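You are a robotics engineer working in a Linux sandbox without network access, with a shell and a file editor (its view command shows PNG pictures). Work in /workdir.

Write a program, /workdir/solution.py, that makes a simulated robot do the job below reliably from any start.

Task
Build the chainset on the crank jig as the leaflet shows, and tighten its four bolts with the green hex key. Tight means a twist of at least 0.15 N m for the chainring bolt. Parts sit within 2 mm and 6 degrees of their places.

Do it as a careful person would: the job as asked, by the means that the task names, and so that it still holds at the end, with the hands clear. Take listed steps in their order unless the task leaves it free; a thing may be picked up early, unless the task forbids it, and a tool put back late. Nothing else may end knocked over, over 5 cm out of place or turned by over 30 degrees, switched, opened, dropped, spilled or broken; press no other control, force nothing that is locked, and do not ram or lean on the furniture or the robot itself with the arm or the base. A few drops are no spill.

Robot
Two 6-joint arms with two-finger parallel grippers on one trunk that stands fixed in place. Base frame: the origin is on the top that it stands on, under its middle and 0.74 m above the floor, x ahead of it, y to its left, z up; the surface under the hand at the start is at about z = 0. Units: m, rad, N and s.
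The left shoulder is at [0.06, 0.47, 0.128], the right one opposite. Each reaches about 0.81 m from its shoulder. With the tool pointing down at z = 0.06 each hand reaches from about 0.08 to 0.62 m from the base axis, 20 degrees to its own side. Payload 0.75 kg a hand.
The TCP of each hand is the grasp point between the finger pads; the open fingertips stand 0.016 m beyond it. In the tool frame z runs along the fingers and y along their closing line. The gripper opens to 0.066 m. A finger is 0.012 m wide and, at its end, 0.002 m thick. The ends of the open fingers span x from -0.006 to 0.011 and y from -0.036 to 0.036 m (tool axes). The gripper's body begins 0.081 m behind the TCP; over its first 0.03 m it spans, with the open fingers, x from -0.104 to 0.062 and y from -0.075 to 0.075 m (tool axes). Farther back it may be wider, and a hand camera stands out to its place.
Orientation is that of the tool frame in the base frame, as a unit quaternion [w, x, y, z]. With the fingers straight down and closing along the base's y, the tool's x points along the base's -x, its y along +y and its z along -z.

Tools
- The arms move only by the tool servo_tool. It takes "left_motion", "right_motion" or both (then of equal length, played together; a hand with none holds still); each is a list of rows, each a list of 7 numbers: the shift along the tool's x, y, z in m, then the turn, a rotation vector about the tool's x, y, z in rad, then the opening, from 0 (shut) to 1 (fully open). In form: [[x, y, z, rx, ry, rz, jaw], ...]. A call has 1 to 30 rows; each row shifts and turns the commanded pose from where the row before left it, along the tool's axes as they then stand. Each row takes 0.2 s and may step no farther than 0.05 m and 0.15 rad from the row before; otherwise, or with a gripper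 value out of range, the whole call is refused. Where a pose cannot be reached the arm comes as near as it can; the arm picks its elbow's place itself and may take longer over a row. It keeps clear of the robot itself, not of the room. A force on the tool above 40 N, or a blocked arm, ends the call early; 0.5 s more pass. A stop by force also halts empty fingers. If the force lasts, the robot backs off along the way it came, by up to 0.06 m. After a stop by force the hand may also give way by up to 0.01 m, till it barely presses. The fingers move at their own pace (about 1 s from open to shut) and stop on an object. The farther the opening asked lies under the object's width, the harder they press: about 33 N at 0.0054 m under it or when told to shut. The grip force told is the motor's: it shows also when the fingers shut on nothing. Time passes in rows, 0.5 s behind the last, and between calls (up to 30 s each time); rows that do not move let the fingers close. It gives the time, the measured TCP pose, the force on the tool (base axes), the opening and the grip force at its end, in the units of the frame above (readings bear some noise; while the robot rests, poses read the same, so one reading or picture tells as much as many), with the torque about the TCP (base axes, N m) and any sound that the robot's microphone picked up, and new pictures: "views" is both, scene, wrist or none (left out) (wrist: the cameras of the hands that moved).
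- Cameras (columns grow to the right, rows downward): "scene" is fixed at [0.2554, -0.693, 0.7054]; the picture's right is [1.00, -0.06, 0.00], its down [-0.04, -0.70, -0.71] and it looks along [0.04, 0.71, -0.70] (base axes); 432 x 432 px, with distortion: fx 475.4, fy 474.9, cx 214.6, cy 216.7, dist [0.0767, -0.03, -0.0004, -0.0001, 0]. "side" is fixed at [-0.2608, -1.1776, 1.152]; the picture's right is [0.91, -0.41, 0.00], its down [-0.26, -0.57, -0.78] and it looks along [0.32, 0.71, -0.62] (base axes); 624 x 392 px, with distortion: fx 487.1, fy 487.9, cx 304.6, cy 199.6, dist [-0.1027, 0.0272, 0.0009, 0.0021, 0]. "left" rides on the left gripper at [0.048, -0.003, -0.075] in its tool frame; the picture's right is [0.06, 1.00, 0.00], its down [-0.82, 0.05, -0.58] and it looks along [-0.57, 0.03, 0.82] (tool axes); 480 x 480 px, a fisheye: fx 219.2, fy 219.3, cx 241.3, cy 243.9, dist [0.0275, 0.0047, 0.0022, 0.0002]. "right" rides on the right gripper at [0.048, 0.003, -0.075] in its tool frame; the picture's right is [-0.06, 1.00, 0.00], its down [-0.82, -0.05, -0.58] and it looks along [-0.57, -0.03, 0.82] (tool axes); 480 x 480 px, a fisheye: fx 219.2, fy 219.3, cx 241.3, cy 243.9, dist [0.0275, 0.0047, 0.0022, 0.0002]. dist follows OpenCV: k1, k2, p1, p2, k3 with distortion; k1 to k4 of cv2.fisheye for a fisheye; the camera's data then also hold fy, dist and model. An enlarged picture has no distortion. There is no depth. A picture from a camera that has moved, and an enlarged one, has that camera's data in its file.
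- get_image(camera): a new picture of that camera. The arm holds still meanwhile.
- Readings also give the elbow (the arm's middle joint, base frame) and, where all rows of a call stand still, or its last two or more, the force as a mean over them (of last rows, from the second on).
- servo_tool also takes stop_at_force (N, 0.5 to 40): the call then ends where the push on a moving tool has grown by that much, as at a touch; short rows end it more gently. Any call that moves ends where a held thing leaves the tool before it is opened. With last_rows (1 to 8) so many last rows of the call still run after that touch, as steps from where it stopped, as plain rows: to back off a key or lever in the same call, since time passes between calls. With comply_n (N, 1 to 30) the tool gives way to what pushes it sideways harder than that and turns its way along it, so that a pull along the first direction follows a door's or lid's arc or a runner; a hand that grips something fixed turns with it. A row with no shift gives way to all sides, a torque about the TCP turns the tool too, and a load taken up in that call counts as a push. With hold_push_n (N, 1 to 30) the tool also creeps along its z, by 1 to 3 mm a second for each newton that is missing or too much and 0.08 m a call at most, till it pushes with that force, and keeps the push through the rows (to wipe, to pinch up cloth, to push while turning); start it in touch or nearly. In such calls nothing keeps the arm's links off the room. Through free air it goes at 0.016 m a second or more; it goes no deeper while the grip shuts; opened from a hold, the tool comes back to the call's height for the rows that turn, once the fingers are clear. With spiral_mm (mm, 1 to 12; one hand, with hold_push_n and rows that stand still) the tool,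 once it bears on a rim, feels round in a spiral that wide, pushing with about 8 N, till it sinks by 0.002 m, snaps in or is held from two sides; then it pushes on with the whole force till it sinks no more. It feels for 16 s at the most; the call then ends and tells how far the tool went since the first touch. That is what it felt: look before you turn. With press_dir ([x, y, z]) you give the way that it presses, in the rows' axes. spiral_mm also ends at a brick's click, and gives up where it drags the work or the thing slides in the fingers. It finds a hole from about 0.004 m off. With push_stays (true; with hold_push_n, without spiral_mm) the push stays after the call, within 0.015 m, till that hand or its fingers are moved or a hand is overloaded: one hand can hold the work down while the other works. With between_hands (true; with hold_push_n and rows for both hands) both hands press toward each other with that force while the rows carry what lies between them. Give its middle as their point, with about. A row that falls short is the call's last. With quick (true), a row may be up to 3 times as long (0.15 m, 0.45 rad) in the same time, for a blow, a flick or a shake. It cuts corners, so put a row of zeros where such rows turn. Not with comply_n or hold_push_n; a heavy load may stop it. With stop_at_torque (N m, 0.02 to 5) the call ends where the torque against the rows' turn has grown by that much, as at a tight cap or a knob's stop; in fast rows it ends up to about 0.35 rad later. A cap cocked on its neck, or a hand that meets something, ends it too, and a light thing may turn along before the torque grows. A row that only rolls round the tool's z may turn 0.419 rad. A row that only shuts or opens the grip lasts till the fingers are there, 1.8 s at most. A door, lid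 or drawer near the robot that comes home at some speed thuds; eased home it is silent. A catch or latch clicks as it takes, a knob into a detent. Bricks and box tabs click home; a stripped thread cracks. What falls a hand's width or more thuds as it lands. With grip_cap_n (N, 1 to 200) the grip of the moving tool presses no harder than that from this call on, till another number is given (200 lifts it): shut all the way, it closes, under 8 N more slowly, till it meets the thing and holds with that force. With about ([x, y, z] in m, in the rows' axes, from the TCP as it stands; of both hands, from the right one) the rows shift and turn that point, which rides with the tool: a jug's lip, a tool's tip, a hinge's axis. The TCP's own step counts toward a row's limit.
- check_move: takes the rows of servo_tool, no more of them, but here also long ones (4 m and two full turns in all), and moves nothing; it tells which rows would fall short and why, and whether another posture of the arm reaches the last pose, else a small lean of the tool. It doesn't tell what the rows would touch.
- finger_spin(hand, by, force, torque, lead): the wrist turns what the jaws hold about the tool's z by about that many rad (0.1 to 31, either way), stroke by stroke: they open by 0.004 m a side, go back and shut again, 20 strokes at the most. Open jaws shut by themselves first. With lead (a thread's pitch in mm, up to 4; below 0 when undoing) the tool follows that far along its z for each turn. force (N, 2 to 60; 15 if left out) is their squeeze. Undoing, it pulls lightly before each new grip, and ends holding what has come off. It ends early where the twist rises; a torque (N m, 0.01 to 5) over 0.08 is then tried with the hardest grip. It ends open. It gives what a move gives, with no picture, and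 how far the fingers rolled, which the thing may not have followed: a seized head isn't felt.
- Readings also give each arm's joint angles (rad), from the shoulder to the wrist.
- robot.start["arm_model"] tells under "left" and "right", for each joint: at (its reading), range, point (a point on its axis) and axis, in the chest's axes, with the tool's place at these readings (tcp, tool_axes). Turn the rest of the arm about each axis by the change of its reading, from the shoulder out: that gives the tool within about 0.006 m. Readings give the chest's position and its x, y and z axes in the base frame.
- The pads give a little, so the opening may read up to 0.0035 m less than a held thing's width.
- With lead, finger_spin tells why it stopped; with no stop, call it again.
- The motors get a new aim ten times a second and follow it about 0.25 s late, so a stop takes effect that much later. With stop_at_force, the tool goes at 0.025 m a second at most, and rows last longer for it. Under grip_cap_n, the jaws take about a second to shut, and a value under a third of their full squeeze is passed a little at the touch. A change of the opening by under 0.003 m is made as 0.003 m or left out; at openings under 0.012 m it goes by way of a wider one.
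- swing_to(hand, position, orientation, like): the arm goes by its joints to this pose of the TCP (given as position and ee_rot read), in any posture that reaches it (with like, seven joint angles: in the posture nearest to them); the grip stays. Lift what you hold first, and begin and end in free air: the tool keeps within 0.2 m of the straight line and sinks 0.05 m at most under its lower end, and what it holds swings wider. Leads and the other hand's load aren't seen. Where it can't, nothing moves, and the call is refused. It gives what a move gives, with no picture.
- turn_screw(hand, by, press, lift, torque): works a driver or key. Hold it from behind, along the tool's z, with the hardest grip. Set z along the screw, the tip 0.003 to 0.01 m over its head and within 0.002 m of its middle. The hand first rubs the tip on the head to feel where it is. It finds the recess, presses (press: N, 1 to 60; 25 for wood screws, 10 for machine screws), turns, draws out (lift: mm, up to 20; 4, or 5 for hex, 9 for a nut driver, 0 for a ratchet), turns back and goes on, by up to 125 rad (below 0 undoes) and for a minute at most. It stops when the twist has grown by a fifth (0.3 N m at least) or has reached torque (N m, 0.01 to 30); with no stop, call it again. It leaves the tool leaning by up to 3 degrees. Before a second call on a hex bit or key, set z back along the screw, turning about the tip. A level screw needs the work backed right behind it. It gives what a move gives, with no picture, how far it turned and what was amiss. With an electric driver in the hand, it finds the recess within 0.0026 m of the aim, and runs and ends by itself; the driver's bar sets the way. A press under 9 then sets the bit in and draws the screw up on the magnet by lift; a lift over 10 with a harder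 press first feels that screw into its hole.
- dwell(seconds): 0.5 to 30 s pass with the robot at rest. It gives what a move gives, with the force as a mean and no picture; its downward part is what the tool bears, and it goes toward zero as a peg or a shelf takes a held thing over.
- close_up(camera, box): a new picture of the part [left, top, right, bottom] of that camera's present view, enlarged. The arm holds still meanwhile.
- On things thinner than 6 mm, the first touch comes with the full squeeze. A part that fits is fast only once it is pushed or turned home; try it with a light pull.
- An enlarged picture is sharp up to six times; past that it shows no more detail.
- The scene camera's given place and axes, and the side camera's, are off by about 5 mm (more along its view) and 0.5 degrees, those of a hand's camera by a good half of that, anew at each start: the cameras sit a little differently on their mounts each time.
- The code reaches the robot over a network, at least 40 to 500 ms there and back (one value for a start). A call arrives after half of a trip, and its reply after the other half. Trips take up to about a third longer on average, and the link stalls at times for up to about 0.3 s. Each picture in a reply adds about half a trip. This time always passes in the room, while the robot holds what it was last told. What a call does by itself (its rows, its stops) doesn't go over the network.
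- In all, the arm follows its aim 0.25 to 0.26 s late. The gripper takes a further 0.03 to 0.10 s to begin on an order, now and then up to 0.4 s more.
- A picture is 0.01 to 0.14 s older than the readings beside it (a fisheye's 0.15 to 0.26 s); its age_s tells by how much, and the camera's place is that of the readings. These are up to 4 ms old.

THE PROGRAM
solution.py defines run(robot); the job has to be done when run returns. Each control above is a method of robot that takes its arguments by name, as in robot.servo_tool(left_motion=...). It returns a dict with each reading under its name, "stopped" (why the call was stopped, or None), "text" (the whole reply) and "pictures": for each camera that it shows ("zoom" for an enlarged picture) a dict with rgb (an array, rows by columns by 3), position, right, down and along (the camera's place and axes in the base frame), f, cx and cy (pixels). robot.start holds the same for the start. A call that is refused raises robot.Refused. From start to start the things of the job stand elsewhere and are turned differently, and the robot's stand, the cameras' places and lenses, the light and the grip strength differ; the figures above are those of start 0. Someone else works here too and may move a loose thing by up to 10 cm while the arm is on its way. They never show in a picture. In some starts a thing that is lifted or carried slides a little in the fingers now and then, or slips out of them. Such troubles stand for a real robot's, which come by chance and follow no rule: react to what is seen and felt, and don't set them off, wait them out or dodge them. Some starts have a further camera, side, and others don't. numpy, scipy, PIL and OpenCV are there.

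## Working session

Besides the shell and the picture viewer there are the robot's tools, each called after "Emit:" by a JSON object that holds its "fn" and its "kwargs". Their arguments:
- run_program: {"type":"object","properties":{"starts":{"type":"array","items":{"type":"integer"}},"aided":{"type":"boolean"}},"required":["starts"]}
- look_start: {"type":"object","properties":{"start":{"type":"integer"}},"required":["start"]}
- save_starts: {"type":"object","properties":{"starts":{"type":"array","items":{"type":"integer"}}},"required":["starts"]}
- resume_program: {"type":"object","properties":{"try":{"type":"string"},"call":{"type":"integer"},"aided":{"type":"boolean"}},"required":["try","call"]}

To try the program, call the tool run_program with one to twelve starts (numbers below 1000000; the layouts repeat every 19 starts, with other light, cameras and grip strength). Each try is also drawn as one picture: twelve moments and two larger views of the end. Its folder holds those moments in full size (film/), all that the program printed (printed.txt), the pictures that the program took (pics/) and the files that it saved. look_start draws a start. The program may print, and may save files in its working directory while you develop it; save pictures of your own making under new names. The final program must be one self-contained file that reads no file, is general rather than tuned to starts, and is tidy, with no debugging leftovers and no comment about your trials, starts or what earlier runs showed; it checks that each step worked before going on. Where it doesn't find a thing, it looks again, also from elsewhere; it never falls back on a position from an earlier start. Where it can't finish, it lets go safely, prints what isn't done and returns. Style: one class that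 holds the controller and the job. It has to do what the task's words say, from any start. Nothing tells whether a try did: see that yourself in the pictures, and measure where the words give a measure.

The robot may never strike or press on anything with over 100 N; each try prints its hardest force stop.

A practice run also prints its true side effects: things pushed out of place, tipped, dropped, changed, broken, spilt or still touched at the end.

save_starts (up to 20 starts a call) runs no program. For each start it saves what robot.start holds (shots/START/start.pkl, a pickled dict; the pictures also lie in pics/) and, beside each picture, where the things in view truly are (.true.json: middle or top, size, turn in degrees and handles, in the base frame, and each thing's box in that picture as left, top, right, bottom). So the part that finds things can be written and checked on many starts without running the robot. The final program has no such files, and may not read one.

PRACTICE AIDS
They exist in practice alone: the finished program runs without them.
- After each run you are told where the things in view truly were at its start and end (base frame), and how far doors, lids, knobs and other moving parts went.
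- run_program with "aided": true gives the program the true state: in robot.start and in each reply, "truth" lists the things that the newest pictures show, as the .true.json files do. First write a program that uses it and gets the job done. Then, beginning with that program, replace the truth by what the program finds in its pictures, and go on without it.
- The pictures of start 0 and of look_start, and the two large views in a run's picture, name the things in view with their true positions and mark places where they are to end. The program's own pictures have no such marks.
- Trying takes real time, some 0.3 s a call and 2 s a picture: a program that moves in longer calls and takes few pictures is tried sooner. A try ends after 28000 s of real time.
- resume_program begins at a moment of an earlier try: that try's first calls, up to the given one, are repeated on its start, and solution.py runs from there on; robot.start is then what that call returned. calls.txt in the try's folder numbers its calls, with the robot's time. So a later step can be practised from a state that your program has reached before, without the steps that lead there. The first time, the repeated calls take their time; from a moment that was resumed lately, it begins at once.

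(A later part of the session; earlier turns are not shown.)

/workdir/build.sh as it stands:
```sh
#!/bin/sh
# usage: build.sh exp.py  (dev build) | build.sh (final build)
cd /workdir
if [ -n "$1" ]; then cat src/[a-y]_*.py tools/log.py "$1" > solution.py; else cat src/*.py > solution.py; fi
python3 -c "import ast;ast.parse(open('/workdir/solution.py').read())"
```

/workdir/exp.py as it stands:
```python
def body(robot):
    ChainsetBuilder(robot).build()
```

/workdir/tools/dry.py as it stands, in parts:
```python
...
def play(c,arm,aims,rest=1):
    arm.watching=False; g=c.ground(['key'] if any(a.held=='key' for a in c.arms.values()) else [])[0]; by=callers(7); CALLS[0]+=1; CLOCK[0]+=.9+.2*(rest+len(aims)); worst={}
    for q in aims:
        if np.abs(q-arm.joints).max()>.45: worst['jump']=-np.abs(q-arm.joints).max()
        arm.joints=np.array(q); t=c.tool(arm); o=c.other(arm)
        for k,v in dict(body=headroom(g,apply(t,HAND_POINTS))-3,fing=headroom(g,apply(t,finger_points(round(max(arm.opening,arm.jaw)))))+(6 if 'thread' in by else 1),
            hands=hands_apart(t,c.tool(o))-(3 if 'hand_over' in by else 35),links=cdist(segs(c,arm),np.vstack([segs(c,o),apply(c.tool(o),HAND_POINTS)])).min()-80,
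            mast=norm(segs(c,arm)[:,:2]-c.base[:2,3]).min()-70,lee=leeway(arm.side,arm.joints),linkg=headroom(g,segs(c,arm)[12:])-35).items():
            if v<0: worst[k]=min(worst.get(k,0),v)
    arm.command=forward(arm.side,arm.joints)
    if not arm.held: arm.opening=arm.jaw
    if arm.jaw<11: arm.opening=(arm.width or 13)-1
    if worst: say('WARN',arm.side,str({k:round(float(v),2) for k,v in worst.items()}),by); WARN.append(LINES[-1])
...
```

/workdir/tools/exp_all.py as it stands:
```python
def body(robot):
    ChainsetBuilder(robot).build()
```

```bash
cd /workdir && sed -i "s/+(6 if 'thread' in by else 1)/+(7 if 'thread' in by or 'start_bolt' in by and arm.jaw<11 and not arm.held else 1)/" tools/dry.py; grep -v "start_bolt<persist" /tmp/dry0.txt | grep -v "twist\|jaw\|measure\|check_height\|sink\|settle\|check_load" | cut -c1-210 | head -190
```

```text
[0 0s] find_board {} -> True (cpu 0.0)
[1 6s] travel left <-200.0 0.0 150.0 y144 t174.3> -> None (cpu 0.2)
[2 11s] travel left <-92.4 16.5 150.0 y-144 t157.1> -> None (cpu 0.1)
[3 15s] travel left <-60.0 -70.0 150.0 y-75 t168.5> -> None (cpu 0.1)
[4 20s] travel left <-349.9 57.9 220.0 y-96 t180.0> -> None (cpu 0.1)
[5 24s] travel right <120.0 0.0 150.0 y-125 t174.3> -> None (cpu 0.1)
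[6 29s] travel right <222.9 7.2 150.0 y-55 t157.1> -> None (cpu 0.1)
[7 34s] travel right <250.0 -60.0 150.0 y28 t168.5> -> None (cpu 0.1)
[7 34s] CHECKPOINT 0 finding the bolts
[7 34s] >search (bolt0 bolt2 bolt3 bolt1) [ 249 -125   24] 220
[8 39s]   travel right <371.9 54.2 199.8 y-76 t174.3> -> None (cpu 0.1)
[8 39s]  hover [378.59  14.51   6.5 ] 280 -> right (cpu 0.3)
[9 42s]   travel right <364.4 83.3 109.8 y-76 t174.3> -> None (cpu 0.1)
[9 42s]  hover [378.59  14.51   6.5 ] 190 -> right (cpu 0.2)
[10 45s]   travel right <166.9 -65.2 199.8 y-43 t174.3> -> None (cpu 0.1)
[10 45s]  hover [194.15 -94.81  18.5 ] 280 -> right (cpu 0.3)
[11 48s]   travel right <166.9 -65.2 109.8 y-43 t174.3> -> None (cpu 0.1)
[11 48s]  hover [194.15 -94.81  18.5 ] 190 -> right (cpu 0.2)
[12 51s]   travel right <82.7 -23.8 199.8 y-77 t174.3> -> None (cpu 0.1)
[12 51s]  hover [44.07 36.59 18.5 ] 280 -> right (cpu 0.3)
[13 54s]   travel right <36.3 -16.6 109.8 y-37 t174.3> -> None (cpu 0.1)
[13 54s]  hover [44.07 36.59 18.5 ] 190 -> right (cpu 0.3)
[14 58s]   travel right <184.4 -144.7 199.8 y-35 t174.3> -> None (cpu 0.1)
[14 58s]  hover [ 215.36 -170.45    6.5 ] 280 -> right (cpu 0.3)
[15 60s]   travel right <184.4 -144.7 109.8 y-35 t174.3> -> None (cpu 0.1)
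[15 60s]  hover [ 215.36 -170.45    6.5 ] 190 -> right (cpu 0.2)
[15 60s] CHECKPOINT 1 laying bolt0 clear of the jig
[15 60s] >clear_away bolt0
[15 60s] =clear_away True
[15 60s] CHECKPOINT 2 laying bolt2 clear of the jig
[15 60s] >clear_away bolt2
[15 60s] =clear_away True
[15 60s] CHECKPOINT 3 laying bolt3 clear of the jig
[15 60s] >clear_away bolt3
[15 60s] =clear_away True
[15 60s] CHECKPOINT 4 laying bolt1 clear of the jig
[15 60s] >clear_away bolt1
[15 60s] =clear_away True
[15 60s] CHECKPOINT 5 fitting crank
[15 60s] plan crank ((<-35.0 -75.0 38.0 y0 t0.0> 0)) inf -> pick(left crank cost 0.44 w22 gap5.0 tool<-18.1 100.0 35.1 y180 t165.0>) (cpu 0.1)
[15 60s] >take pick(left crank cost 0.44 w22 gap5.0 tool<-18.1 100.0 35.1 y180 t165.0>)
[16 65s]  travel right <431.6 -64.5 240.0 y-96 t180.0> -> None (cpu 0.1)
[17 70s]  travel left <-18.1 100.0 77.1 y180 t165.0> -> None (cpu 0.1)
[23 80s]   grip crank [  58.73    0.     -0.06   -0.   -165.     -0.  ]
[23 80s] >fit_on left ((<-35.0 -75.0 38.0 y0 t0.0> 0))
[23 80s]  >approach left ((<-35.0 -75.0 38.0 y0 t0.0> 0)) (0 3) 27
[24 83s]   travel left <21.7 -75.0 80.1 y180 t165.0> -> None (cpu 0.1)
[24 83s]    grip crank [  58.73    0.     -0.06   -0.   -165.     -0.  ]
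[24 83s]  =approach place(0.02 <-35.0 -75.0 38.0 y0 t0.0> drop 0)
[25 85s]   grip crank [  58.73    0.     -0.06   -0.   -165.     -0.  ]
[25 85s]  >thread left <-35.0 -75.0 51.0 y0 t0.0> 1.80 0.01
[26 87s]    grip crank [  58.73    0.     -0.06   -0.   -165.     -0.  ]
[26 87s]  =thread True
[27 89s]  >let_go left
[30 94s]  check_seat left crank <-35.0 -75.0 38.0 y0 t0.0> -> True (cpu 0.0)
[30 94s] =fit_on True
[30 94s] CHECKPOINT 6 fitting guard
[30 94s] plan guard ((<-35.0 -75.0 54.0 y0 t0.0> 0.00)) inf -> pick(left guard cost 0.63 w19 gap5.0 tool<-237.6 4.0 36.0 y-160 t180.0>) (cpu 0.3)
[30 94s] >take pick(left guard cost 0.63 w19 gap5.0 tool<-237.6 4.0 36.0 y-160 t180.0>)
[31 98s]  travel left <-237.6 4.0 78.0 y-160 t180.0> -> None (cpu 0.1)
[37 108s]   grip guard [   3.09   71.4    12.08   31.26 -177.27   -0.  ]
[37 108s] >fit_on left ((<-35.0 -75.0 54.0 y0 t0.0> 0.00))
[37 108s]  >approach left ((<-35.0 -75.0 54.0 y0 t0.0> 0.00)) (0 3 6) 31.00
[38 112s]   travel left <-7.7 -141.0 97.1 y-160 t180.0> -> None (cpu 0.1)
[38 112s]    grip guard [   3.09   71.4    12.08   31.26 -177.27   -0.  ]
[38 112s]  =approach place(0.01 <-35.0 -75.0 54.0 y0 t0.0> drop 0)
[39 114s]   grip guard [   3.09   71.4    12.08   31.26 -177.27   -0.  ]
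[39 114s]  >thread left <-35.0 -75.0 71.0 y0 t0.0> 1.80 0.01
[41 117s]    grip guard [   3.09   71.4    12.08   31.26 -177.27   -0.  ]
[41 117s]  =thread True
[42 119s]  >let_go left
[45 124s]  check_seat left guard <-35.0 -75.0 54.0 y0 t0.0> -> True (cpu 0.0)
[45 124s] =fit_on True
[45 124s] CHECKPOINT 7 fitting big
[45 124s] plan big ((<-35.0 -75.0 61.0 y0 t0.0> 0.00)) inf -> pick(right big cost 0.65 w16 gap5.0 tool<221.8 8.2 36.0 y0 t180.0>) (cpu 0.3)
[45 124s] >take pick(right big cost 0.65 w16 gap5.0 tool<221.8 8.2 36.0 y0 t180.0>)
[46 129s]  travel left <-349.9 57.9 220.0 y-96 t180.0> -> None (cpu 0.1)
[47 135s]  travel right <221.8 8.2 78.0 y0 t180.0> -> None (cpu 0.1)
[53 145s]   grip big [   3.14  -66.85   12.07 -180.     -0.      0.  ]
[53 145s] >fit_on right ((<-35.0 -75.0 61.0 y0 t0.0> 0.00))
[53 145s]  >approach right ((<-35.0 -75.0 61.0 y0 t0.0> 0.00)) (0 2 4) 24.00
[54 150s]   travel right <-38.1 -141.8 97.1 y0 t180.0> -> None (cpu 0.1)
[54 150s]    grip big [   3.14  -66.85   12.07 -180.     -0.      0.  ]
[54 150s]  =approach place(0.02 <-35.0 -75.0 61.0 y0 t0.0> drop 0)
[55 151s]   grip big [   3.14  -66.85   12.07 -180.     -0.      0.  ]
[55 151s]  >thread right <-35.0 -75.0 71.0 y0 t0.0> 1.80 0.01
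[56 154s]    grip big [   3.14  -66.85   12.07 -180.     -0.      0.  ]
[56 154s]  =thread True
[57 155s]  >let_go right
[60 160s]  check_seat right big <-35.0 -75.0 61.0 y0 t0.0> -> True (cpu 0.0)
[60 160s] =fit_on True
[60 160s] CHECKPOINT 8 fitting spacer0
[60 160s] plan spacer0 ((<-61.9 -48.1 64.0 y0 t0.0> 0) ..36) inf -> pick(right spacer0 cost 0.00 w16 gap5.0 tool<188.0 -55.0 33.3 y-45 t150.0>) (cpu 0.4)
[60 160s] >take pick(right spacer0 cost 0.00 w16 gap5.0 tool<188.0 -55.0 33.3 y-45 t150.0>)
[61 164s]  travel right <188.0 -55.0 75.3 y-45 t150.0> -> None (cpu 0.1)
[67 174s]   grip spacer0 [   1.87   -0.     16.51 -173.87    0.    -46.59]
[67 174s] >fit_on right ((<-61.9 -48.1 64.0 y0 t0.0> 0) ..36)
[67 174s]  >approach right ((<-61.9 -48.1 64.0 y0 t0.0> 0) ..36) (0 1 2.50) 21
[68 182s]   travel right <-60.2 -57.9 98.4 y100 t150.0> -> None (cpu 0.2)
[68 182s]    grip spacer0 [   1.87   -0.     16.51 -173.87    0.    -46.59]
[68 182s]  =approach place(0.20 <-61.9 -48.1 64.0 y100 t0.0> drop 1)
[69 184s]   grip spacer0 [   1.87   -0.     16.51 -173.87    0.    -46.59]
[69 184s]  >thread right <-61.9 -48.1 71.0 y100 t0.0> 1.80 0.01
[70 186s]    grip spacer0 [   1.87   -0.     16.51 -173.87    0.    -46.59]
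[70 186s]  =thread True
[71 187s]  >let_go right
[74 192s]  check_seat right spacer0 <-61.9 -48.1 64.0 y100 t0.0> -> True (cpu 0.0)
[74 192s] =fit_on True
[74 192s] CHECKPOINT 9 fitting spacer1
[74 192s] plan spacer1 ((<-61.9 -101.9 64.0 y0 t0.0> 0) ..36) inf -> pick(right spacer1 cost 0.00 w16 gap5.0 tool<224.0 -55.0 33.3 y-45 t150.0>) (cpu 0.3)
[74 192s] >take pick(right spacer1 cost 0.00 w16 gap5.0 tool<224.0 -55.0 33.3 y-45 t150.0>)
[75 200s]  travel right <224.0 -55.0 75.3 y-45 t150.0> -> None (cpu 0.1)
[81 210s]   grip spacer1 [   1.86   -0.     16.52 -173.87    0.    -46.59]
[81 210s] >fit_on right ((<-61.9 -101.9 64.0 y0 t0.0> 0) ..36)
[81 210s]  >approach right ((<-61.9 -101.9 64.0 y0 t0.0> 0) ..36) (0 1 2.50) 21
[82 217s]   travel right <-61.9 -111.7 98.4 y90 t150.0> -> None (cpu 0.1)
[82 217s]    grip spacer1 [   1.86   -0.     16.52 -173.87    0.    -46.59]
[82 217s]  =approach place(0.19 <-61.9 -101.9 64.0 y90 t0.0> drop 1)
[83 219s]   grip spacer1 [   1.86   -0.     16.52 -173.87    0.    -46.59]
[83 219s]  >thread right <-61.9 -101.9 71.0 y90 t0.0> 1.80 0.01
[84 221s]    grip spacer1 [   1.86   -0.     16.52 -173.87    0.    -46.59]
[84 221s]  =thread True
[85 222s]  >let_go right
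[88 227s]  check_seat right spacer1 <-61.9 -101.9 64.0 y90 t0.0> -> True (cpu 0.0)
[88 227s] =fit_on True
[88 227s] CHECKPOINT 10 fitting spacer2
[88 227s] plan spacer2 ((<-8.1 -48.1 64.0 y0 t0.0> 0) ..36) inf -> pick(right spacer2 cost 0.00 w16 gap5.0 tool<262.0 -53.4 33.3 y-60 t150.0>) (cpu 0.3)
[88 227s] >take pick(right spacer2 cost 0.00 w16 gap5.0 tool<262.0 -53.4 33.3 y-60 t150.0>)
[89 235s]  travel right <262.0 -53.4 75.3 y-60 t150.0> -> None (cpu 0.2)
[95 245s]   grip spacer2 [   1.86    0.     16.52 -173.87    0.    -46.59]
[95 245s] >fit_on right ((<-8.1 -48.1 64.0 y0 t0.0> 0) ..36)
[95 245s]  >approach right ((<-8.1 -48.1 64.0 y0 t0.0> 0) ..36) (0 1 2.50) 21
[96 252s]   travel right <-11.5 -57.4 98.4 y70 t150.0> -> None (cpu 0.2)
[96 252s]    grip spacer2 [   1.86    0.     16.52 -173.87    0.    -46.59]
[96 252s]  =approach place(0.18 <-8.1 -48.1 64.0 y70 t0.0> drop 1)
[97 254s]   grip spacer2 [   1.86    0.     16.52 -173.87    0.    -46.59]
[97 254s]  >thread right <-8.1 -48.1 71.0 y70 t0.0> 1.80 0.01
[98 256s]    grip spacer2 [   1.86    0.     16.52 -173.87    0.    -46.59]
[98 256s]  =thread True
[99 257s]  >let_go right
[102 262s]  check_seat right spacer2 <-8.1 -48.1 64.0 y70 t0.0> -> True (cpu 0.0)
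[102 262s] =fit_on True
[102 262s] CHECKPOINT 11 fitting spacer3
[102 262s] plan spacer3 ((<-8.1 -101.9 64.0 y0 t0.0> 0) ..36) inf -> pick(right spacer3 cost 0.02 w16 gap5.0 tool<294.4 -57.0 33.3 y-30 t150.0>) (cpu 0.2)
[102 262s] >take pick(right spacer3 cost 0.02 w16 gap5.0 tool<294.4 -57.0 33.3 y-30 t150.0>)
[103 268s]  travel right <294.4 -57.0 75.3 y-30 t150.0> -> None (cpu 0.1)
[109 278s]   grip spacer3 [   1.89    0.     16.54 -173.87   -0.    -46.59]
[109 278s] >fit_on right ((<-8.1 -101.9 64.0 y0 t0.0> 0) ..36)
[109 278s]  >approach right ((<-8.1 -101.9 64.0 y0 t0.0> 0) ..36) (0 1 2.50) 21
[110 284s]   travel right <-13.1 -110.4 98.4 y60 t150.0> -> None (cpu 0.1)
[110 284s]    grip spacer3 [   1.89    0.     16.54 -173.87   -0.    -46.59]
[110 284s]  =approach place(0.16 <-8.1 -101.9 64.0 y60 t0.0> drop 1)
[111 285s]   grip spacer3 [   1.89    0.     16.54 -173.87   -0.    -46.59]
[111 285s]  >thread right <-8.1 -101.9 71.0 y60 t0.0> 1.80 0.01
[112 287s]    grip spacer3 [   1.89    0.     16.54 -173.87   -0.    -46.59]
[112 287s]  =thread True
[113 289s]  >let_go right
[116 294s]  check_seat right spacer3 <-8.1 -101.9 64.0 y60 t0.0> -> True (cpu 0.0)
[116 294s] =fit_on True
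[116 294s] CHECKPOINT 12 fitting small
[116 294s] plan small ((<-35.0 -75.0 69.0 y0 t0.0> 0.00)) inf -> pick(left small cost 0.61 w13 gap5.0 tool<-210.3 -146.0 36.0 y-167 t180.0>) (cpu 0.3)
[116 294s] >take pick(left small cost 0.61 w13 gap5.0 tool<-210.3 -146.0 36.0 y-167 t180.0>)
[117 302s]  travel right <431.6 -64.5 240.0 y-96 t180.0> -> None (cpu 0.2)
[118 306s]  travel left <-210.3 -146.0 78.0 y-167 t180.0> -> None (cpu 0.1)
[124 316s]   grip small [   3.05   52.05   12.1    20.15 -178.87   -0.  ]
[124 316s] >fit_on left ((<-35.0 -75.0 69.0 y0 t0.0> 0.00))
[124 316s]  >approach left ((<-35.0 -75.0 69.0 y0 t0.0> 0.00)) (0) 16.00
[125 320s]   travel left <-20.4 -125.1 97.1 y-167 t180.0> -> None (cpu 0.1)
[125 320s]    grip small [   3.05   52.05   12.1    20.15 -178.87   -0.  ]
[125 320s]  =approach place(0.00 <-35.0 -75.0 69.0 y0 t0.0> drop 0)
[126 322s]   grip small [   3.05   52.05   12.1    20.15 -178.87   -0.  ]
[126 322s]  >thread left <-35.0 -75.0 71.0 y0 t0.0> 1.00 0.01
[128 325s]    grip small [   3.05   52.05   12.1    20.15 -178.87   -0.  ]
[128 325s]  =thread True
[129 326s]  >let_go left
[132 331s]  check_seat left small <-35.0 -75.0 69.0 y0 t0.0> -> True (cpu 0.0)
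[132 331s] =fit_on True
[132 331s] CHECKPOINT 13 starting bolt0
[132 331s] >start_bolt bolt0
[132 331s]  plan bolt0 ((<-8.1 -48.1 69.0 y0 t0.0> 0) ..36) 4 -> pick(right bolt0 cost 0.25 w13 gap5.0 tool<390.6 15.8 15.8 y-174 t150.0>) (cpu 0.1)
[132 331s]  >take pick(right bolt0 cost 0.25 w13 gap5.0 tool<390.6 15.8 15.8 y-174 t150.0>)
[133 336s]   travel left <-349.9 57.9 220.0 y-96 t180.0> -> None (cpu 0.1)
[134 341s]   travel right <390.6 15.8 57.8 y-174 t150.0> -> None (cpu 0.1)
[134 341s]   identify right None bolt0 [378.59  14.51   6.5 ] 7.50 -> (<367.6 13.4 6.5 y6 t90.0> 1.00) (cpu 0.0)
[135 343s]   identify right None bolt0 [378.59  14.51   6.5 ] 1.75 -> (<367.6 13.4 6.5 y6 t90.0> 1.00) (cpu 0.0)
[140 351s]    grip bolt0 [  15.31    0.     19.69    0.   -120.      0.  ]
[140 351s] =start_bolt False
[140 351s] >start_bolt bolt0
[140 351s]  >fit_on right ((<-8.1 -48.1 69.0 y0 t0.0> 0) ..36)
[140 351s]   >approach right ((<-8.1 -48.1 69.0 y0 t0.0> 0) ..36) (0) 16
```

```bash
cd /workdir && export OMP_NUM_THREADS=1 OPENBLAS_NUM_THREADS=1; (python3 tools/dry.py 1 2 3 4 5 6 7 8 9 > /tmp/d1.txt 2>&1 &  sleep 2; python3 tools/dry.py 10 11 12 13 14 15 16 17 18 > /tmp/d2.txt 2>&1; wait); cat /tmp/d1.txt /tmp/d2.txt | grep -v "^The chainset" | sed 's/steer<//g; s/<persist.*//'
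```

```text
== 1 calls 473 clock 1239 cpu 42 laydowns 1
    [170 427s] WARN left {'fing': -0.21} sink<start_bolt
    [171 431s] WARN left {'fing': -0.21} twist<twist<start_bolt
    [175 440s] WARN left {'fing': -0.22} sink<start_bolt
    [176 444s] WARN left {'fing': -0.23} twist<twist<start_bolt
    [180 452s] WARN left {'fing': -0.23} sink<start_bolt
    [181 457s] WARN left {'fing': -0.24} twist<twist<start_bolt
    warns 53
== 2 calls 488 clock 1287 cpu 40 laydowns 2
    [139 332s] WARN right {'fing': -0.19} settle<pinch<pinch<take<advance
    [140 334s] WARN right {'fing': -1.95} sink<pinch<pinch<take<advance
    [157 393s] WARN left {'fing': -0.21} sink<start_bolt
    [158 398s] WARN left {'fing': -0.21} twist<twist<start_bolt
    [162 406s] WARN left {'fing': -0.22} sink<start_bolt
    [163 411s] WARN left {'fing': -0.23} twist<twist<start_bolt
    warns 56
== 3 calls 476 clock 1281 cpu 40 laydowns 1
    [139 341s] WARN right {'fing': -1.2} settle<pinch<pinch<take<advance
    [157 394s] WARN left {'fing': -0.2} sink<start_bolt
    [158 398s] WARN left {'fing': -0.2} twist<twist<start_bolt
    [162 407s] WARN left {'fing': -0.21} sink<start_bolt
    [163 411s] WARN left {'fing': -0.22} twist<twist<start_bolt
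    [167 420s] WARN left {'fing': -0.23} sink<start_bolt
    warns 58
== 4 calls 500 clock 1353 cpu 44 laydowns 3
    [138 354s] WARN right {'fing': -0.52} settle<pinch<pinch<take<advance
    [156 411s] WARN left {'fing': -0.21} sink<start_bolt
    [157 415s] WARN left {'fing': -0.21} twist<twist<start_bolt
    [161 424s] WARN left {'fing': -0.22} sink<start_bolt
    [162 428s] WARN left {'fing': -0.23} twist<twist<start_bolt
    [166 437s] WARN left {'fing': -0.23} sink<start_bolt
    warns 55
Gave up, as no hand can take the part where it lies. Not done: starting bolt2, starting bolt3, starting bolt1, tightening bolt0, tightening bolt2, tightening bolt3, tightening bolt1, putting the key back, checking the chainset
== 5 calls 223 clock 548 cpu 24 laydowns 2
    [213 528s] MISHAP no hand can take the part where it lies in take
    [216 532s] MISHAP no hand can take the part where it lies in take
    [219 537s] MISHAP no hand can take the part where it lies in take
    [184 453s] WARN left {'fing': -0.2} sink<start_bolt
    [185 458s] WARN left {'fing': -0.2} twist<twist<start_bolt
    [189 466s] WARN left {'fing': -0.21} sink<start_bolt
    [190 470s] WARN left {'fing': -0.22} twist<twist<start_bolt
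    [194 479s] WARN left {'fing': -0.22} sink<start_bolt
    [195 483s] WARN left {'fing': -0.24} twist<twist<start_bolt
    warns 12
== 6 calls 487 clock 1294 cpu 40 laydowns 2
    [171 450s] WARN left {'fing': -0.2} sink<start_bolt
    [172 454s] WARN left {'fing': -0.2} twist<twist<start_bolt
    [176 463s] WARN left {'fing': -0.21} sink<start_bolt
    [177 467s] WARN left {'fing': -0.22} twist<twist<start_bolt
    [181 476s] WARN left {'fing': -0.23} sink<start_bolt
    [182 480s] WARN left {'fing': -0.24} twist<twist<start_bolt
    warns 51
== 7 calls 502 clock 1334 cpu 42 laydowns 3
    [170 432s] WARN left {'fing': -0.21} sink<start_bolt
    [171 436s] WARN left {'fing': -0.21} twist<twist<start_bolt
    [175 445s] WARN left {'fing': -0.22} sink<start_bolt
    [176 449s] WARN left {'fing': -0.23} twist<twist<start_bolt
    [180 457s] WARN left {'fing': -0.23} sink<start_bolt
    [181 462s] WARN left {'fing': -0.24} twist<twist<start_bolt
    warns 51
Gave up, as the left arm cannot reach a pose on its way. Not done: starting bolt2, starting bolt3, starting bolt1, tightening bolt0, tightening bolt2, tightening bolt3, tightening bolt1, putting the key back, checking the chainset
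== 8 calls 208 clock 521 cpu 19 laydowns 1
    [192 490s] MISHAP the left arm cannot reach a pose on its way in travel
    [195 495s] MISHAP the left arm cannot reach a pose on its way in travel
    [198 499s] MISHAP the left arm cannot reach a pose on its way in travel
    [156 401s] WARN left {'fing': -0.2} sink<start_bolt
    [157 405s] WARN left {'fing': -0.2} twist<twist<start_bolt
    [161 414s] WARN left {'fing': -0.21} sink<start_bolt
    [162 418s] WARN left {'fing': -0.22} twist<twist<start_bolt
    [166 427s] WARN left {'fing': -0.23} sink<start_bolt
    [167 431s] WARN left {'fing': -0.24} twist<twist<start_bolt
    warns 12
== 9 calls 487 clock 1284 cpu 41 laydowns 2
    [174 443s] WARN left {'fing': -0.23} sink<start_bolt
    [175 447s] WARN left {'fing': -0.25} twist<twist<start_bolt
    [179 456s] WARN left {'fing': -0.25} sink<start_bolt
    [180 460s] WARN left {'fing': -0.27} twist<twist<start_bolt
    [184 469s] WARN left {'fing': -0.26} sink<start_bolt
    [185 473s] WARN left {'fing': -0.29} twist<twist<start_bolt
    warns 52
Gave up, as no hand can take the part where it lies. Not done: putting the key back, checking the chainset
== 10 calls 494 clock 1285 cpu 45 laydowns 3
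    [484 1267s] MISHAP no hand can take the part where it lies in take
    [487 1272s] MISHAP no hand can take the part where it lies in take
    [490 1276s] MISHAP no hand can take the part where it lies in take
    [156 395s] WARN left {'fing': -0.2} sink<start_bolt
    [157 399s] WARN left {'fing': -0.2} twist<twist<start_bolt
    [161 408s] WARN left {'fing': -0.21} sink<start_bolt
    [162 412s] WARN left {'fing': -0.22} twist<twist<start_bolt
    [166 420s] WARN left {'fing': -0.22} sink<start_bolt
    [167 425s] WARN left {'fing': -0.24} twist<twist<start_bolt
    warns 59
== 11 calls 475 clock 1265 cpu 38 laydowns 1
    [158 415s] WARN left {'fing': -0.2} sink<start_bolt
    [159 420s] WARN left {'fing': -0.21} twist<twist<start_bolt
    [163 428s] WARN left {'fing': -0.22} sink<start_bolt
    [164 433s] WARN left {'fing': -0.22} twist<twist<start_bolt
    [168 441s] WARN left {'fing': -0.23} sink<start_bolt
    [169 446s] WARN left {'fing': -0.24} twist<twist<start_bolt
    warns 51
== 12 calls 518 clock 1362 cpu 46 laydowns 4
    [187 481s] WARN left {'fing': -0.21} sink<start_bolt
    [188 485s] WARN left {'fing': -0.21} twist<twist<start_bolt
    [192 493s] WARN left {'fing': -0.22} sink<start_bolt
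    [193 498s] WARN left {'fing': -0.22} twist<twist<start_bolt
    [197 506s] WARN left {'fing': -0.23} sink<start_bolt
    [198 511s] WARN left {'fing': -0.24} twist<twist<start_bolt
    warns 51
== 13 calls 503 clock 1323 cpu 44 laydowns 3
    [172 438s] WARN left {'fing': -0.2} sink<start_bolt
    [173 442s] WARN left {'fing': -0.21} twist<twist<start_bolt
    [177 451s] WARN left {'fing': -0.21} sink<start_bolt
    [178 455s] WARN left {'fing': -0.22} twist<twist<start_bolt
    [182 463s] WARN left {'fing': -0.23} sink<start_bolt
    [183 468s] WARN left {'fing': -0.24} twist<twist<start_bolt
    warns 51
== 14 calls 498 clock 1301 cpu 42 laydowns 3
    [196 490s] WARN left {'fing': -0.21} sink<start_bolt
    [197 495s] WARN left {'fing': -0.21} twist<twist<start_bolt
    [201 503s] WARN left {'fing': -0.22} sink<start_bolt
    [202 508s] WARN left {'fing': -0.22} twist<twist<start_bolt
    [206 516s] WARN left {'fing': -0.23} sink<start_bolt
    [207 521s] WARN left {'fing': -0.24} twist<twist<start_bolt
    warns 51
== 15 calls 490 clock 1302 cpu 40 laydowns 2
    [170 434s] WARN left {'fing': -0.21} sink<start_bolt
    [171 438s] WARN left {'fing': -0.21} twist<twist<start_bolt
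    [175 447s] WARN left {'fing': -0.22} sink<start_bolt
    [176 451s] WARN left {'fing': -0.22} twist<twist<start_bolt
    [180 459s] WARN left {'fing': -0.23} sink<start_bolt
    [181 464s] WARN left {'fing': -0.24} twist<twist<start_bolt
    warns 51
Gave up, as no hand can take the part where it lies. Not done: starting bolt2, starting bolt3, starting bolt1, tightening bolt0, tightening bolt2, tightening bolt3, tightening bolt1, putting the key back, checking the chainset
== 16 calls 213 clock 542 cpu 27 laydowns 1
    [203 522s] MISHAP no hand can take the part where it lies in take
    [206 526s] MISHAP no hand can take the part where it lies in take
    [209 530s] MISHAP no hand can take the part where it lies in take
    [174 447s] WARN left {'fing': -0.2} sink<start_bolt
    [175 452s] WARN left {'fing': -0.21} twist<twist<start_bolt
    [179 460s] WARN left {'fing': -0.22} sink<start_bolt
    [180 464s] WARN left {'fing': -0.22} twist<twist<start_bolt
    [184 473s] WARN left {'fing': -0.23} sink<start_bolt
    [185 477s] WARN left {'fing': -0.24} twist<twist<start_bolt
    warns 12
Gave up, as no hand can take the part where it lies. Not done: starting bolt2, starting bolt3, starting bolt1, tightening bolt0, tightening bolt2, tightening bolt3, tightening bolt1, putting the key back, checking the chainset
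== 17 calls 194 clock 482 cpu 19 laydowns 0
    [184 461s] MISHAP no hand can take the part where it lies in take
    [187 466s] MISHAP no hand can take the part where it lies in take
    [190 470s] MISHAP no hand can take the part where it lies in take
    [21 76s] WARN left {'fing': -6.51} sink<pinch<pinch<take<advance
    [155 387s] WARN left {'fing': -0.21} sink<start_bolt
    [156 391s] WARN left {'fing': -0.21} twist<twist<start_bolt
    [160 400s] WARN left {'fing': -0.22} sink<start_bolt
    [161 404s] WARN left {'fing': -0.22} twist<twist<start_bolt
    [165 413s] WARN left {'fing': -0.23} sink<start_bolt
    warns 13
== 18 calls 485 clock 1276 cpu 42 laydowns 2
    [172 438s] WARN left {'fing': -0.2} sink<start_bolt
    [173 442s] WARN left {'fing': -0.2} twist<twist<start_bolt
    [177 451s] WARN left {'fing': -0.21} sink<start_bolt
    [178 455s] WARN left {'fing': -0.22} twist<twist<start_bolt
    [182 464s] WARN left {'fing': -0.23} sink<start_bolt
    [183 468s] WARN left {'fing': -0.24} twist<twist<start_bolt
    warns 51
```

```bash
cd /workdir
./build.sh exp.py
```

```text
(no output)
```

Emit:
{"fn": "run_program", "kwargs": {"starts": [0,1,2,3,4,6], "aided": true}}

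```text
start 0: the program ran to its end; ended at 1056 s after 634 calls; force stops 2, the hardest at 50 N; side effects: none; picture: runs/022_start0/film.png
truly, at the start (base frame, m): crank arm middle [0.458, 0.05, 0.037], turned -84.0 degrees; chain guard middle [0.402, 0.306, 0.028], turned -84.0 degrees; big chainring middle [0.457, -0.181, 0.026], turned -84.0 degrees; small chainring middle [0.241, 0.249, 0.026], turned -84.0 degrees; chainring spacer middle [0.318, -0.165, 0.023], turned -84.0 degrees; chainring spacer middle [0.322, -0.201, 0.023], turned -84.0 degrees; chainring spacer middle [0.325, -0.236, 0.023], turned -84.0 degrees; chainring spacer middle [0.329, -0.272, 0.023], turned -84.0 degrees; chainring bolt middle [0.212, -0.196, 0.006], turned -174.0 degrees; chainring bolt middle [0.4, -0.004, 0.018], turned 112.0 degrees; chainring bolt middle [0.285, -0.167, 0.018], turned 81.0 degrees; chainring bolt middle [0.413, -0.339, 0.006], turned -126.0 degrees; chainset board middle [0.359, 0.036, 0.024], turned -84.0 degrees; crank jig middle [0.289, -0.012, 0.032], turned -84.0 degrees; hex key middle [0.385, -0.309, 0.064], turned 6.0 degrees; chainset leaflet middle [0.642, 0.051, 0.133], turned -83.0 degrees
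truly, at the end (base frame, m): crank arm middle [0.418, 0.157, 0.029], turned -154.0 degrees; chain guard middle [0.483, 0.188, 0.032], turned -154.0 degrees; big chainring middle [0.482, 0.188, 0.037], turned -154.0 degrees; small chainring middle [0.482, 0.188, 0.044], turned -154.0 degrees; chainring spacer middle [0.519, 0.176, 0.041], turned 3.0 degrees; chainring spacer middle [0.495, 0.224, 0.041], turned -18.0 degrees; chainring spacer middle [0.47, 0.152, 0.04], turned -25.0 degrees; chainring spacer middle [0.447, 0.201, 0.041], turned -59.0 degrees; chainring bolt middle [0.446, 0.2, 0.052], turned 178.0 degrees; chainring bolt middle [0.495, 0.224, 0.045], turned -142.0 degrees; chainring bolt middle [0.47, 0.152, 0.045], turned -95.0 degrees; chainring bolt middle [0.414, -0.348, 0.006], turned -104.0 degrees; hex key middle [0.386, -0.319, 0.064], turned 5.0 degrees; scrap tray middle [0.522, -0.661, 0.013], turned -84.0 degrees; chainset board middle [0.367, 0.026, 0.024], turned -85.0 degrees; crank jig middle [0.296, -0.021, 0.032], turned -85.0 degrees
Gave up, as no hand can take the part where it lies. Not done: starting bolt3, starting bolt1, tightening bolt0, tightening bolt2, tightening bolt3, tightening bolt1, putting the key back, checking the chainset
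real 1912 cpu 132 mishaps 9

start 1: the program ran to its end; ended at 867 s after 463 calls; force stops 0; side effects: none; picture: runs/022_start1/film.png
truly, at the start (base frame, m): crank arm middle [0.453, 0.006, 0.037], turned -87.0 degrees; chain guard middle [0.411, 0.265, 0.028], turned -87.0 degrees; big chainring middle [0.439, -0.224, 0.026], turned -87.0 degrees; small chainring middle [0.247, 0.217, 0.026], turned -87.0 degrees; chainring spacer middle [0.3, -0.201, 0.023], turned -87.0 degrees; chainring spacer middle [0.302, -0.237, 0.023], turned -87.0 degrees; chainring spacer middle [0.304, -0.273, 0.023], turned -87.0 degrees; chainring spacer middle [0.305, -0.309, 0.023], turned -87.0 degrees; chainring bolt middle [0.23, 0.125, 0.018], turned -72.0 degrees; chainring bolt middle [0.375, -0.018, 0.018], turned -64.0 degrees; chainring bolt middle [0.214, -0.334, 0.018], turned -1.0 degrees; chainring bolt middle [0.202, -0.133, 0.018], turned -47.0 degrees; hex key middle [0.359, -0.348, 0.064], turned 3.0 degrees; crank jig middle [0.28, -0.046, 0.032], turned -87.0 degrees; chainset board middle [0.353, -0.003, 0.024], turned -87.0 degrees; chainset leaflet middle [0.631, 0.006, 0.133], turned -88.0 degrees
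truly, at the end (base frame, m): crank arm middle [0.28, -0.042, 0.055], turned -87.0 degrees; chain guard middle [0.276, 0.029, 0.058], turned -87.0 degrees; big chainring middle [0.277, 0.029, 0.063], turned -87.0 degrees; small chainring middle [0.276, 0.029, 0.071], turned -87.0 degrees; chainring spacer middle [0.302, 0.057, 0.067], turned 176.0 degrees; chainring spacer middle [0.248, 0.054, 0.067], turned 28.0 degrees; chainring spacer middle [0.304, 0.003, 0.067], turned 21.0 degrees; chainring spacer middle [0.251, 0.0, 0.067], turned -142.0 degrees; chainring bolt middle [0.23, 0.125, 0.018], turned -72.0 degrees; chainring bolt middle [0.375, -0.018, 0.018], turned -64.0 degrees; chainring bolt middle [0.403, 0.084, 0.021], turned -82.0 degrees; chainring bolt middle [0.305, 0.003, 0.071], turned 93.0 degrees; hex key middle [0.359, -0.348, 0.064], turned 3.0 degrees; scrap tray middle [0.476, -0.708, 0.013], turned -87.0 degrees; crank jig middle [0.28, -0.047, 0.032], turned -87.0 degrees
Gave up, as no hand can take the part where it lies. Not done: starting bolt2, starting bolt3, starting bolt1, tightening bolt0, tightening bolt2, tightening bolt3, tightening bolt1, putting the key back, checking the chainset
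real 1209 cpu 138 mishaps 5

start 2: the program ran to its end; ended at 1032 s after 536 calls; force stops 0; side effects: none; picture: runs/022_start2/film.png
truly, at the start (base frame, m): crank arm middle [0.414, -0.035, 0.037], turned -96.0 degrees; chain guard middle [0.409, 0.228, 0.028], turned -96.0 degrees; big chainring middle [0.367, -0.261, 0.026], turned -96.0 degrees; small chainring middle [0.24, 0.204, 0.026], turned -96.0 degrees; chainring spacer middle [0.234, -0.217, 0.023], turned -96.0 degrees; chainring spacer middle [0.23, -0.253, 0.023], turned -96.0 degrees; chainring spacer middle [0.227, -0.289, 0.023], turned -96.0 degrees; chainring spacer middle [0.223, -0.325, 0.023], turned -96.0 degrees; chainring bolt middle [0.107, -0.266, 0.006], turned 172.0 degrees; chainring bolt middle [0.338, -0.146, 0.018], turned 64.0 degrees; chainring bolt middle [0.164, -0.349, 0.018], turned 155.0 degrees; chainring bolt middle [0.122, -0.158, 0.006], turned -151.0 degrees; chainset board middle [0.314, -0.029, 0.024], turned -96.0 degrees; crank jig middle [0.236, -0.062, 0.032], turned -96.0 degrees; hex key middle [0.271, -0.372, 0.064], turned -6.0 degrees; chainset leaflet middle [0.593, -0.056, 0.133], turned -96.0 degrees
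truly, at the end (base frame, m): crank arm middle [0.236, -0.058, 0.055], turned -95.0 degrees; chain guard middle [0.243, 0.013, 0.058], turned -95.0 degrees; big chainring middle [0.243, 0.013, 0.063], turned -95.0 degrees; small chainring middle [0.243, 0.013, 0.071], turned -96.0 degrees; chainring spacer middle [0.272, 0.037, 0.067], turned 29.0 degrees; chainring spacer middle [0.219, 0.042, 0.067], turned 18.0 degrees; chainring spacer middle [0.267, -0.016, 0.067], turned -13.0 degrees; chainring spacer middle [0.214, -0.011, 0.067], turned -12.0 degrees; chainring bolt middle [0.382, 0.045, 0.021], turned -68.0 degrees; chainring bolt middle [0.338, -0.147, 0.018], turned 64.0 degrees; chainring bolt middle [0.164, -0.349, 0.018], turned 155.0 degrees; chainring bolt middle [0.122, -0.158, 0.006], turned -151.0 degrees; hex key middle [0.271, -0.372, 0.064], turned -6.0 degrees; scrap tray middle [0.335, -0.745, 0.013], turned -96.0 degrees; crank jig middle [0.236, -0.062, 0.032], turned -96.0 degrees; chainset board middle [0.314, -0.029, 0.024], turned -96.0 degrees
Gave up, as bolt0 is no longer where it was. Not done: starting bolt0, starting bolt2, starting bolt3, starting bolt1, tightening bolt0, tightening bolt2, tightening bolt3, tightening bolt1, putting the key back, checking the chainset
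real 1299 cpu 150 mishaps 6

start 3: the program ran to its end; ended at 789 s after 455 calls; force stops 0; side effects: none; picture: runs/022_start3/film.png
truly, at the start (base frame, m): crank arm middle [0.377, 0.013, 0.037], turned -83.0 degrees; chain guard middle [0.316, 0.269, 0.028], turned -83.0 degrees; big chainring middle [0.379, -0.217, 0.026], turned -83.0 degrees; small chainring middle [0.156, 0.209, 0.026], turned -83.0 degrees; chainring spacer middle [0.24, -0.204, 0.023], turned -83.0 degrees; chainring spacer middle [0.244, -0.239, 0.023], turned -83.0 degrees; chainring spacer middle [0.248, -0.275, 0.023], turned -83.0 degrees; chainring spacer middle [0.252, -0.311, 0.023], turned -83.0 degrees; chainring bolt middle [0.392, -0.329, 0.018], turned 52.0 degrees; chainring bolt middle [0.14, -0.081, 0.018], turned 15.0 degrees; chainring bolt middle [0.211, -0.228, 0.018], turned 75.0 degrees; chainring bolt middle [0.206, -0.358, 0.018], turned 132.0 degrees; chainset board middle [0.278, -0.003, 0.024], turned -83.0 degrees; hex key middle [0.309, -0.346, 0.064], turned 7.0 degrees; chainset leaflet middle [0.56, -0.005, 0.133], turned -84.0 degrees; crank jig middle [0.208, -0.051, 0.032], turned -83.0 degrees
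truly, at the end (base frame, m): crank arm middle [0.208, -0.047, 0.055], turned -83.0 degrees; chain guard middle [0.2, 0.023, 0.058], turned -83.0 degrees; big chainring middle [0.2, 0.023, 0.063], turned -83.0 degrees; small chainring middle [0.2, 0.023, 0.071], turned -83.0 degrees; chainring spacer middle [0.223, 0.053, 0.067], turned -158.0 degrees; chainring spacer middle [0.17, 0.047, 0.067], turned 17.0 degrees; chainring spacer middle [0.229, 0.0, 0.067], turned -113.0 degrees; chainring spacer middle [0.177, -0.007, 0.067], turned -132.0 degrees; chainring bolt middle [0.392, -0.329, 0.018], turned 52.0 degrees; chainring bolt middle [0.14, -0.081, 0.018], turned 15.0 degrees; chainring bolt middle [0.23, 0.0, 0.071], turned 121.0 degrees; chainring bolt middle [0.341, 0.003, 0.018], turned -28.0 degrees; hex key middle [0.309, -0.346, 0.064], turned 7.0 degrees; scrap tray middle [0.452, -0.697, 0.013], turned -83.0 degrees; crank jig middle [0.208, -0.051, 0.032], turned -83.0 degrees
Gave up, as bolt2 is not to be seen in the fingers. Not done: starting bolt2, starting bolt3, starting bolt1, tightening bolt0, tightening bolt2, tightening bolt3, tightening bolt1, putting the key back, checking the chainset
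real 1123 cpu 91 mishaps 4

start 4: the program ran to its end; ended at 1229 s after 604 calls; force stops 0; side effects: none; picture: runs/022_start4/film.png
truly, at the start (base frame, m): crank arm middle [0.454, -0.022, 0.037], turned -95.0 degrees; chain guard middle [0.445, 0.241, 0.028], turned -95.0 degrees; big chainring middle [0.411, -0.248, 0.026], turned -95.0 degrees; small chainring middle [0.276, 0.214, 0.026], turned -95.0 degrees; chainring spacer middle [0.276, -0.207, 0.023], turned -95.0 degrees; chainring spacer middle [0.274, -0.243, 0.023], turned -95.0 degrees; chainring spacer middle [0.271, -0.279, 0.023], turned -95.0 degrees; chainring spacer middle [0.268, -0.315, 0.023], turned -95.0 degrees; chainring bolt middle [0.183, -0.237, 0.018], turned 174.0 degrees; chainring bolt middle [0.276, -0.401, 0.007], turned -52.0 degrees; chainring bolt middle [0.234, -0.325, 0.018], turned 87.0 degrees; chainring bolt middle [0.323, -0.402, 0.007], turned 63.0 degrees; hex key middle [0.316, -0.361, 0.064], turned -5.0 degrees; crank jig middle [0.276, -0.052, 0.032], turned -95.0 degrees; chainset board middle [0.354, -0.018, 0.024], turned -95.0 degrees; chainset leaflet middle [0.636, -0.034, 0.133], turned -93.0 degrees
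truly, at the end (base frame, m): crank arm middle [0.276, -0.047, 0.055], turned -95.0 degrees; chain guard middle [0.282, 0.024, 0.058], turned -94.0 degrees; big chainring middle [0.282, 0.024, 0.063], turned -95.0 degrees; small chainring middle [0.282, 0.024, 0.071], turned -94.0 degrees; chainring spacer middle [0.31, 0.048, 0.067], turned -178.0 degrees; chainring spacer middle [0.257, 0.052, 0.067], turned -167.0 degrees; chainring spacer middle [0.306, -0.005, 0.067], turned -159.0 degrees; chainring spacer middle [0.253, -0.001, 0.067], turned -152.0 degrees; chainring bolt middle [0.253, -0.001, 0.071], turned 23.0 degrees; chainring bolt middle [0.307, -0.005, 0.071], turned 134.0 degrees; chainring bolt middle [0.257, 0.053, 0.071], turned 18.0 degrees; chainring bolt middle [0.311, 0.048, 0.078], turned -87.0 degrees; hex key middle [0.316, -0.361, 0.064], turned -5.0 degrees; scrap tray middle [0.387, -0.733, 0.013], turned -95.0 degrees; crank jig middle [0.276, -0.052, 0.032], turned -95.0 degrees; chainset board middle [0.354, -0.018, 0.024], turned -95.0 degrees
Gave up, as bolt1 is no longer where it was. Not done: starting bolt1, tightening bolt0, tightening bolt2, tightening bolt3, tightening bolt1, putting the key back, checking the chainset
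real 1682 cpu 100 mishaps 4

start 6: the program ran to its end; ended at 688 s after 402 calls; force stops 0; side effects: none; picture: runs/022_start6/film.png
truly, at the start (base frame, m): crank arm middle [0.462, 0.057, 0.037], turned -84.0 degrees; chain guard middle [0.406, 0.314, 0.028], turned -84.0 degrees; big chainring middle [0.461, -0.173, 0.026], turned -84.0 degrees; small chainring middle [0.245, 0.257, 0.026], turned -84.0 degrees; chainring spacer middle [0.322, -0.157, 0.023], turned -84.0 degrees; chainring spacer middle [0.326, -0.193, 0.023], turned -84.0 degrees; chainring spacer middle [0.329, -0.229, 0.023], turned -84.0 degrees; chainring spacer middle [0.333, -0.265, 0.023], turned -84.0 degrees; chainring bolt middle [0.461, -0.069, 0.018], turned -173.0 degrees; chainring bolt middle [0.216, -0.051, 0.018], turned -135.0 degrees; chainring bolt middle [0.38, -0.342, 0.007], turned 169.0 degrees; chainring bolt middle [0.313, -0.296, 0.018], turned 80.0 degrees; hex key middle [0.389, -0.301, 0.064], turned 6.0 degrees; crank jig middle [0.293, -0.004, 0.032], turned -84.0 degrees; chainset board middle [0.363, 0.043, 0.024], turned -84.0 degrees; chainset leaflet middle [0.642, 0.072, 0.133], turned -84.0 degrees
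truly, at the end (base frame, m): crank arm middle [0.293, -0.001, 0.055], turned -84.0 degrees; chain guard middle [0.286, 0.07, 0.058], turned -84.0 degrees; big chainring middle [0.286, 0.07, 0.063], turned -84.0 degrees; small chainring middle [0.245, 0.257, 0.026], turned -84.0 degrees; chainring spacer middle [0.309, 0.1, 0.067], turned 61.0 degrees; chainring spacer middle [0.256, 0.094, 0.067], turned 50.0 degrees; chainring spacer middle [0.332, -0.235, 0.02], turned -84.0 degrees; chainring spacer middle [0.333, -0.265, 0.023], turned -84.0 degrees; chainring bolt middle [0.461, -0.069, 0.018], turned -173.0 degrees; chainring bolt middle [0.216, -0.051, 0.018], turned -135.0 degrees; chainring bolt middle [0.38, -0.342, 0.007], turned 169.0 degrees; chainring bolt middle [0.313, -0.296, 0.018], turned 80.0 degrees; hex key middle [0.389, -0.301, 0.064], turned 6.0 degrees; scrap tray middle [0.526, -0.654, 0.013], turned -84.0 degrees; chainset board middle [0.363, 0.043, 0.024], turned -84.0 degrees; chainset leaflet middle [0.642, 0.072, 0.133], turned -84.0 degrees
Gave up, as the fingers missed spacer2. Not done: fitting spacer2, fitting spacer3, fitting small, starting bolt0, starting bolt2, starting bolt3, starting bolt1, tightening bolt0, tightening bolt2, tightening bolt3, tightening bolt1, putting the key back, checking the chainset
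real 626 cpu 89 mishaps 9
```

```bash
cd /workdir; for s in 0 1 2 3 4 6; do echo "== $s"; grep -n "MISHAP\|HALT\|=thread False\|check_seat.*False" runs/022_start$s/trace.txt | cut -c1-200; done
```

```text
== 0
917:[500 845s]   MISHAP bolt3 has moved in take
981:[533 889s]   check_seat right bolt3 <-8.1 -101.9 69.0 y120 t0.0> -> False (cpu 0.5)
991:[536 901s]  check_seat left bolt3 <-8.1 -101.9 69.0 y0 t0.0> -> False (cpu 0.3)
1018:[549 923s]   HALT servo_tool stopped in row 8 (left hand): the force on the tool passed its limit at 45 N (the readings are from after the stop); the commanded pose is now the measured one play<s
1019:[549 923s]   MISHAP the left arm did not finish a move in lay_down
1026:[557 940s]     MISHAP the left arm did not finish a move in set_jaw
1037:[562 952s]   MISHAP bolt3 is no longer where it was in take
1068:[576 972s]     HALT servo_tool stopped in row 3 (left hand): the force on the tool passed its limit at 50 N (the readings are from after the stop); the commanded pose is now the measured one play
1069:[576 972s]     MISHAP the left arm did not finish a move in travel
1195:[624 1037s]   MISHAP no hand can take the part where it lies in take
1201:[627 1041s]   MISHAP no hand can take the part where it lies in take
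1207:[630 1046s]   MISHAP no hand can take the part where it lies in take
1213:[633 1050s]   MISHAP no hand can take the part where it lies in take
== 1
520:[265 448s]  =thread False
551:[278 474s]  =thread False
733:[382 682s]   MISHAP bolt2 is no longer where it was in take
816:[420 751s]   check_seat right bolt2 <-61.9 -101.9 69.0 y120 t0.0> -> False (cpu 0.4)
826:[423 763s]  check_seat left bolt2 <-61.9 -101.9 69.0 y0 t0.0> -> False (cpu 0.4)
897:[453 813s]   MISHAP no hand can take the part where it lies in take
903:[456 827s]   MISHAP no hand can take the part where it lies in take
909:[459 840s]   MISHAP no hand can take the part where it lies in take
915:[462 853s]   MISHAP no hand can take the part where it lies in take
== 2
190:[84 184s]    MISHAP the left arm cannot reach a pose on its way in travel
451:[211 402s]  =thread False
482:[224 428s]  =thread False
513:[241 460s]  =thread False
544:[252 484s]  =thread False
797:[377 690s]   MISHAP small lies badly in the fingers in approach
861:[412 754s]  =thread False
950:[462 840s]   check_seat right bolt0 <-8.1 -48.1 69.0 y-120 t0.0> -> False (cpu 0.4)
960:[467 860s]  check_seat right bolt0 <-8.1 -48.1 69.0 y0 t0.0> -> False (cpu 0.3)
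974:[471 867s]   MISHAP bolt0 is no longer where it was in take
982:[476 876s]  check_seat right bolt0 <-8.1 -48.1 69.0 y0 t0.0> -> False (cpu 0.3)
1060:[507 948s]   MISHAP bolt0 is no longer where it was in take
1094:[521 987s]   MISHAP bolt0 is no longer where it was in take
1128:[535 1025s]   MISHAP bolt0 is no longer where it was in take
== 3
285:[135 258s]  =thread False
613:[298 511s]   =thread False
654:[320 544s]   =thread False
695:[340 574s]   =thread False
848:[432 750s]      MISHAP bolt2 is not to be seen in the fingers in measure_grip
861:[437 757s]      MISHAP bolt2 is not to be seen in the fingers in measure_grip
874:[442 764s]      MISHAP bolt2 is not to be seen in the fingers in measure_grip
887:[447 771s]      MISHAP bolt2 is not to be seen in the fingers in measure_grip
== 4
1038:[568 1134s]   check_seat right bolt1 <-61.9 -48.1 69.0 y-140 t0.0> -> False (cpu 0.4)
1048:[573 1151s]  check_seat left bolt1 <-61.9 -48.1 69.0 y0 t0.0> -> False (cpu 0.3)
1058:[575 1157s]   MISHAP bolt1 is no longer where it was in take
1066:[580 1168s]  check_seat left bolt1 <-61.9 -48.1 69.0 y0 t0.0> -> False (cpu 0.4)
1080:[584 1176s]   MISHAP bolt1 is no longer where it was in take
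1097:[594 1199s]   MISHAP bolt1 is no longer where it was in check_height
1105:[600 1213s]  check_seat left bolt1 <-61.9 -48.1 69.0 y0 t0.0> -> False (cpu 0.4)
1115:[602 1219s]   MISHAP bolt1 is no longer where it was in take
== 6
103:[48 119s]    HALT servo_tool stopped in row 6 (left hand): the held thing left the tool; the commanded pose is now the measured one play<steer<steer<travel<approach<fit_on
104:[48 119s]    MISHAP the left arm did not finish a move in travel
226:[107 229s]  =thread False
422:[218 409s]  MISHAP the fingers missed spacer2 in take
431:[224 416s]  MISHAP spacer2 is no longer where it was in take
651:[324 581s]  MISHAP the fingers missed spacer2 in take
664:[337 597s]   MISHAP the right arm did not finish a move in sink
678:[352 616s]  MISHAP the fingers missed spacer2 in take
693:[368 638s]  MISHAP the fingers missed spacer2 in take
708:[383 658s]  MISHAP the fingers missed spacer2 in take
723:[401 683s]  MISHAP the fingers missed spacer2 in take
```

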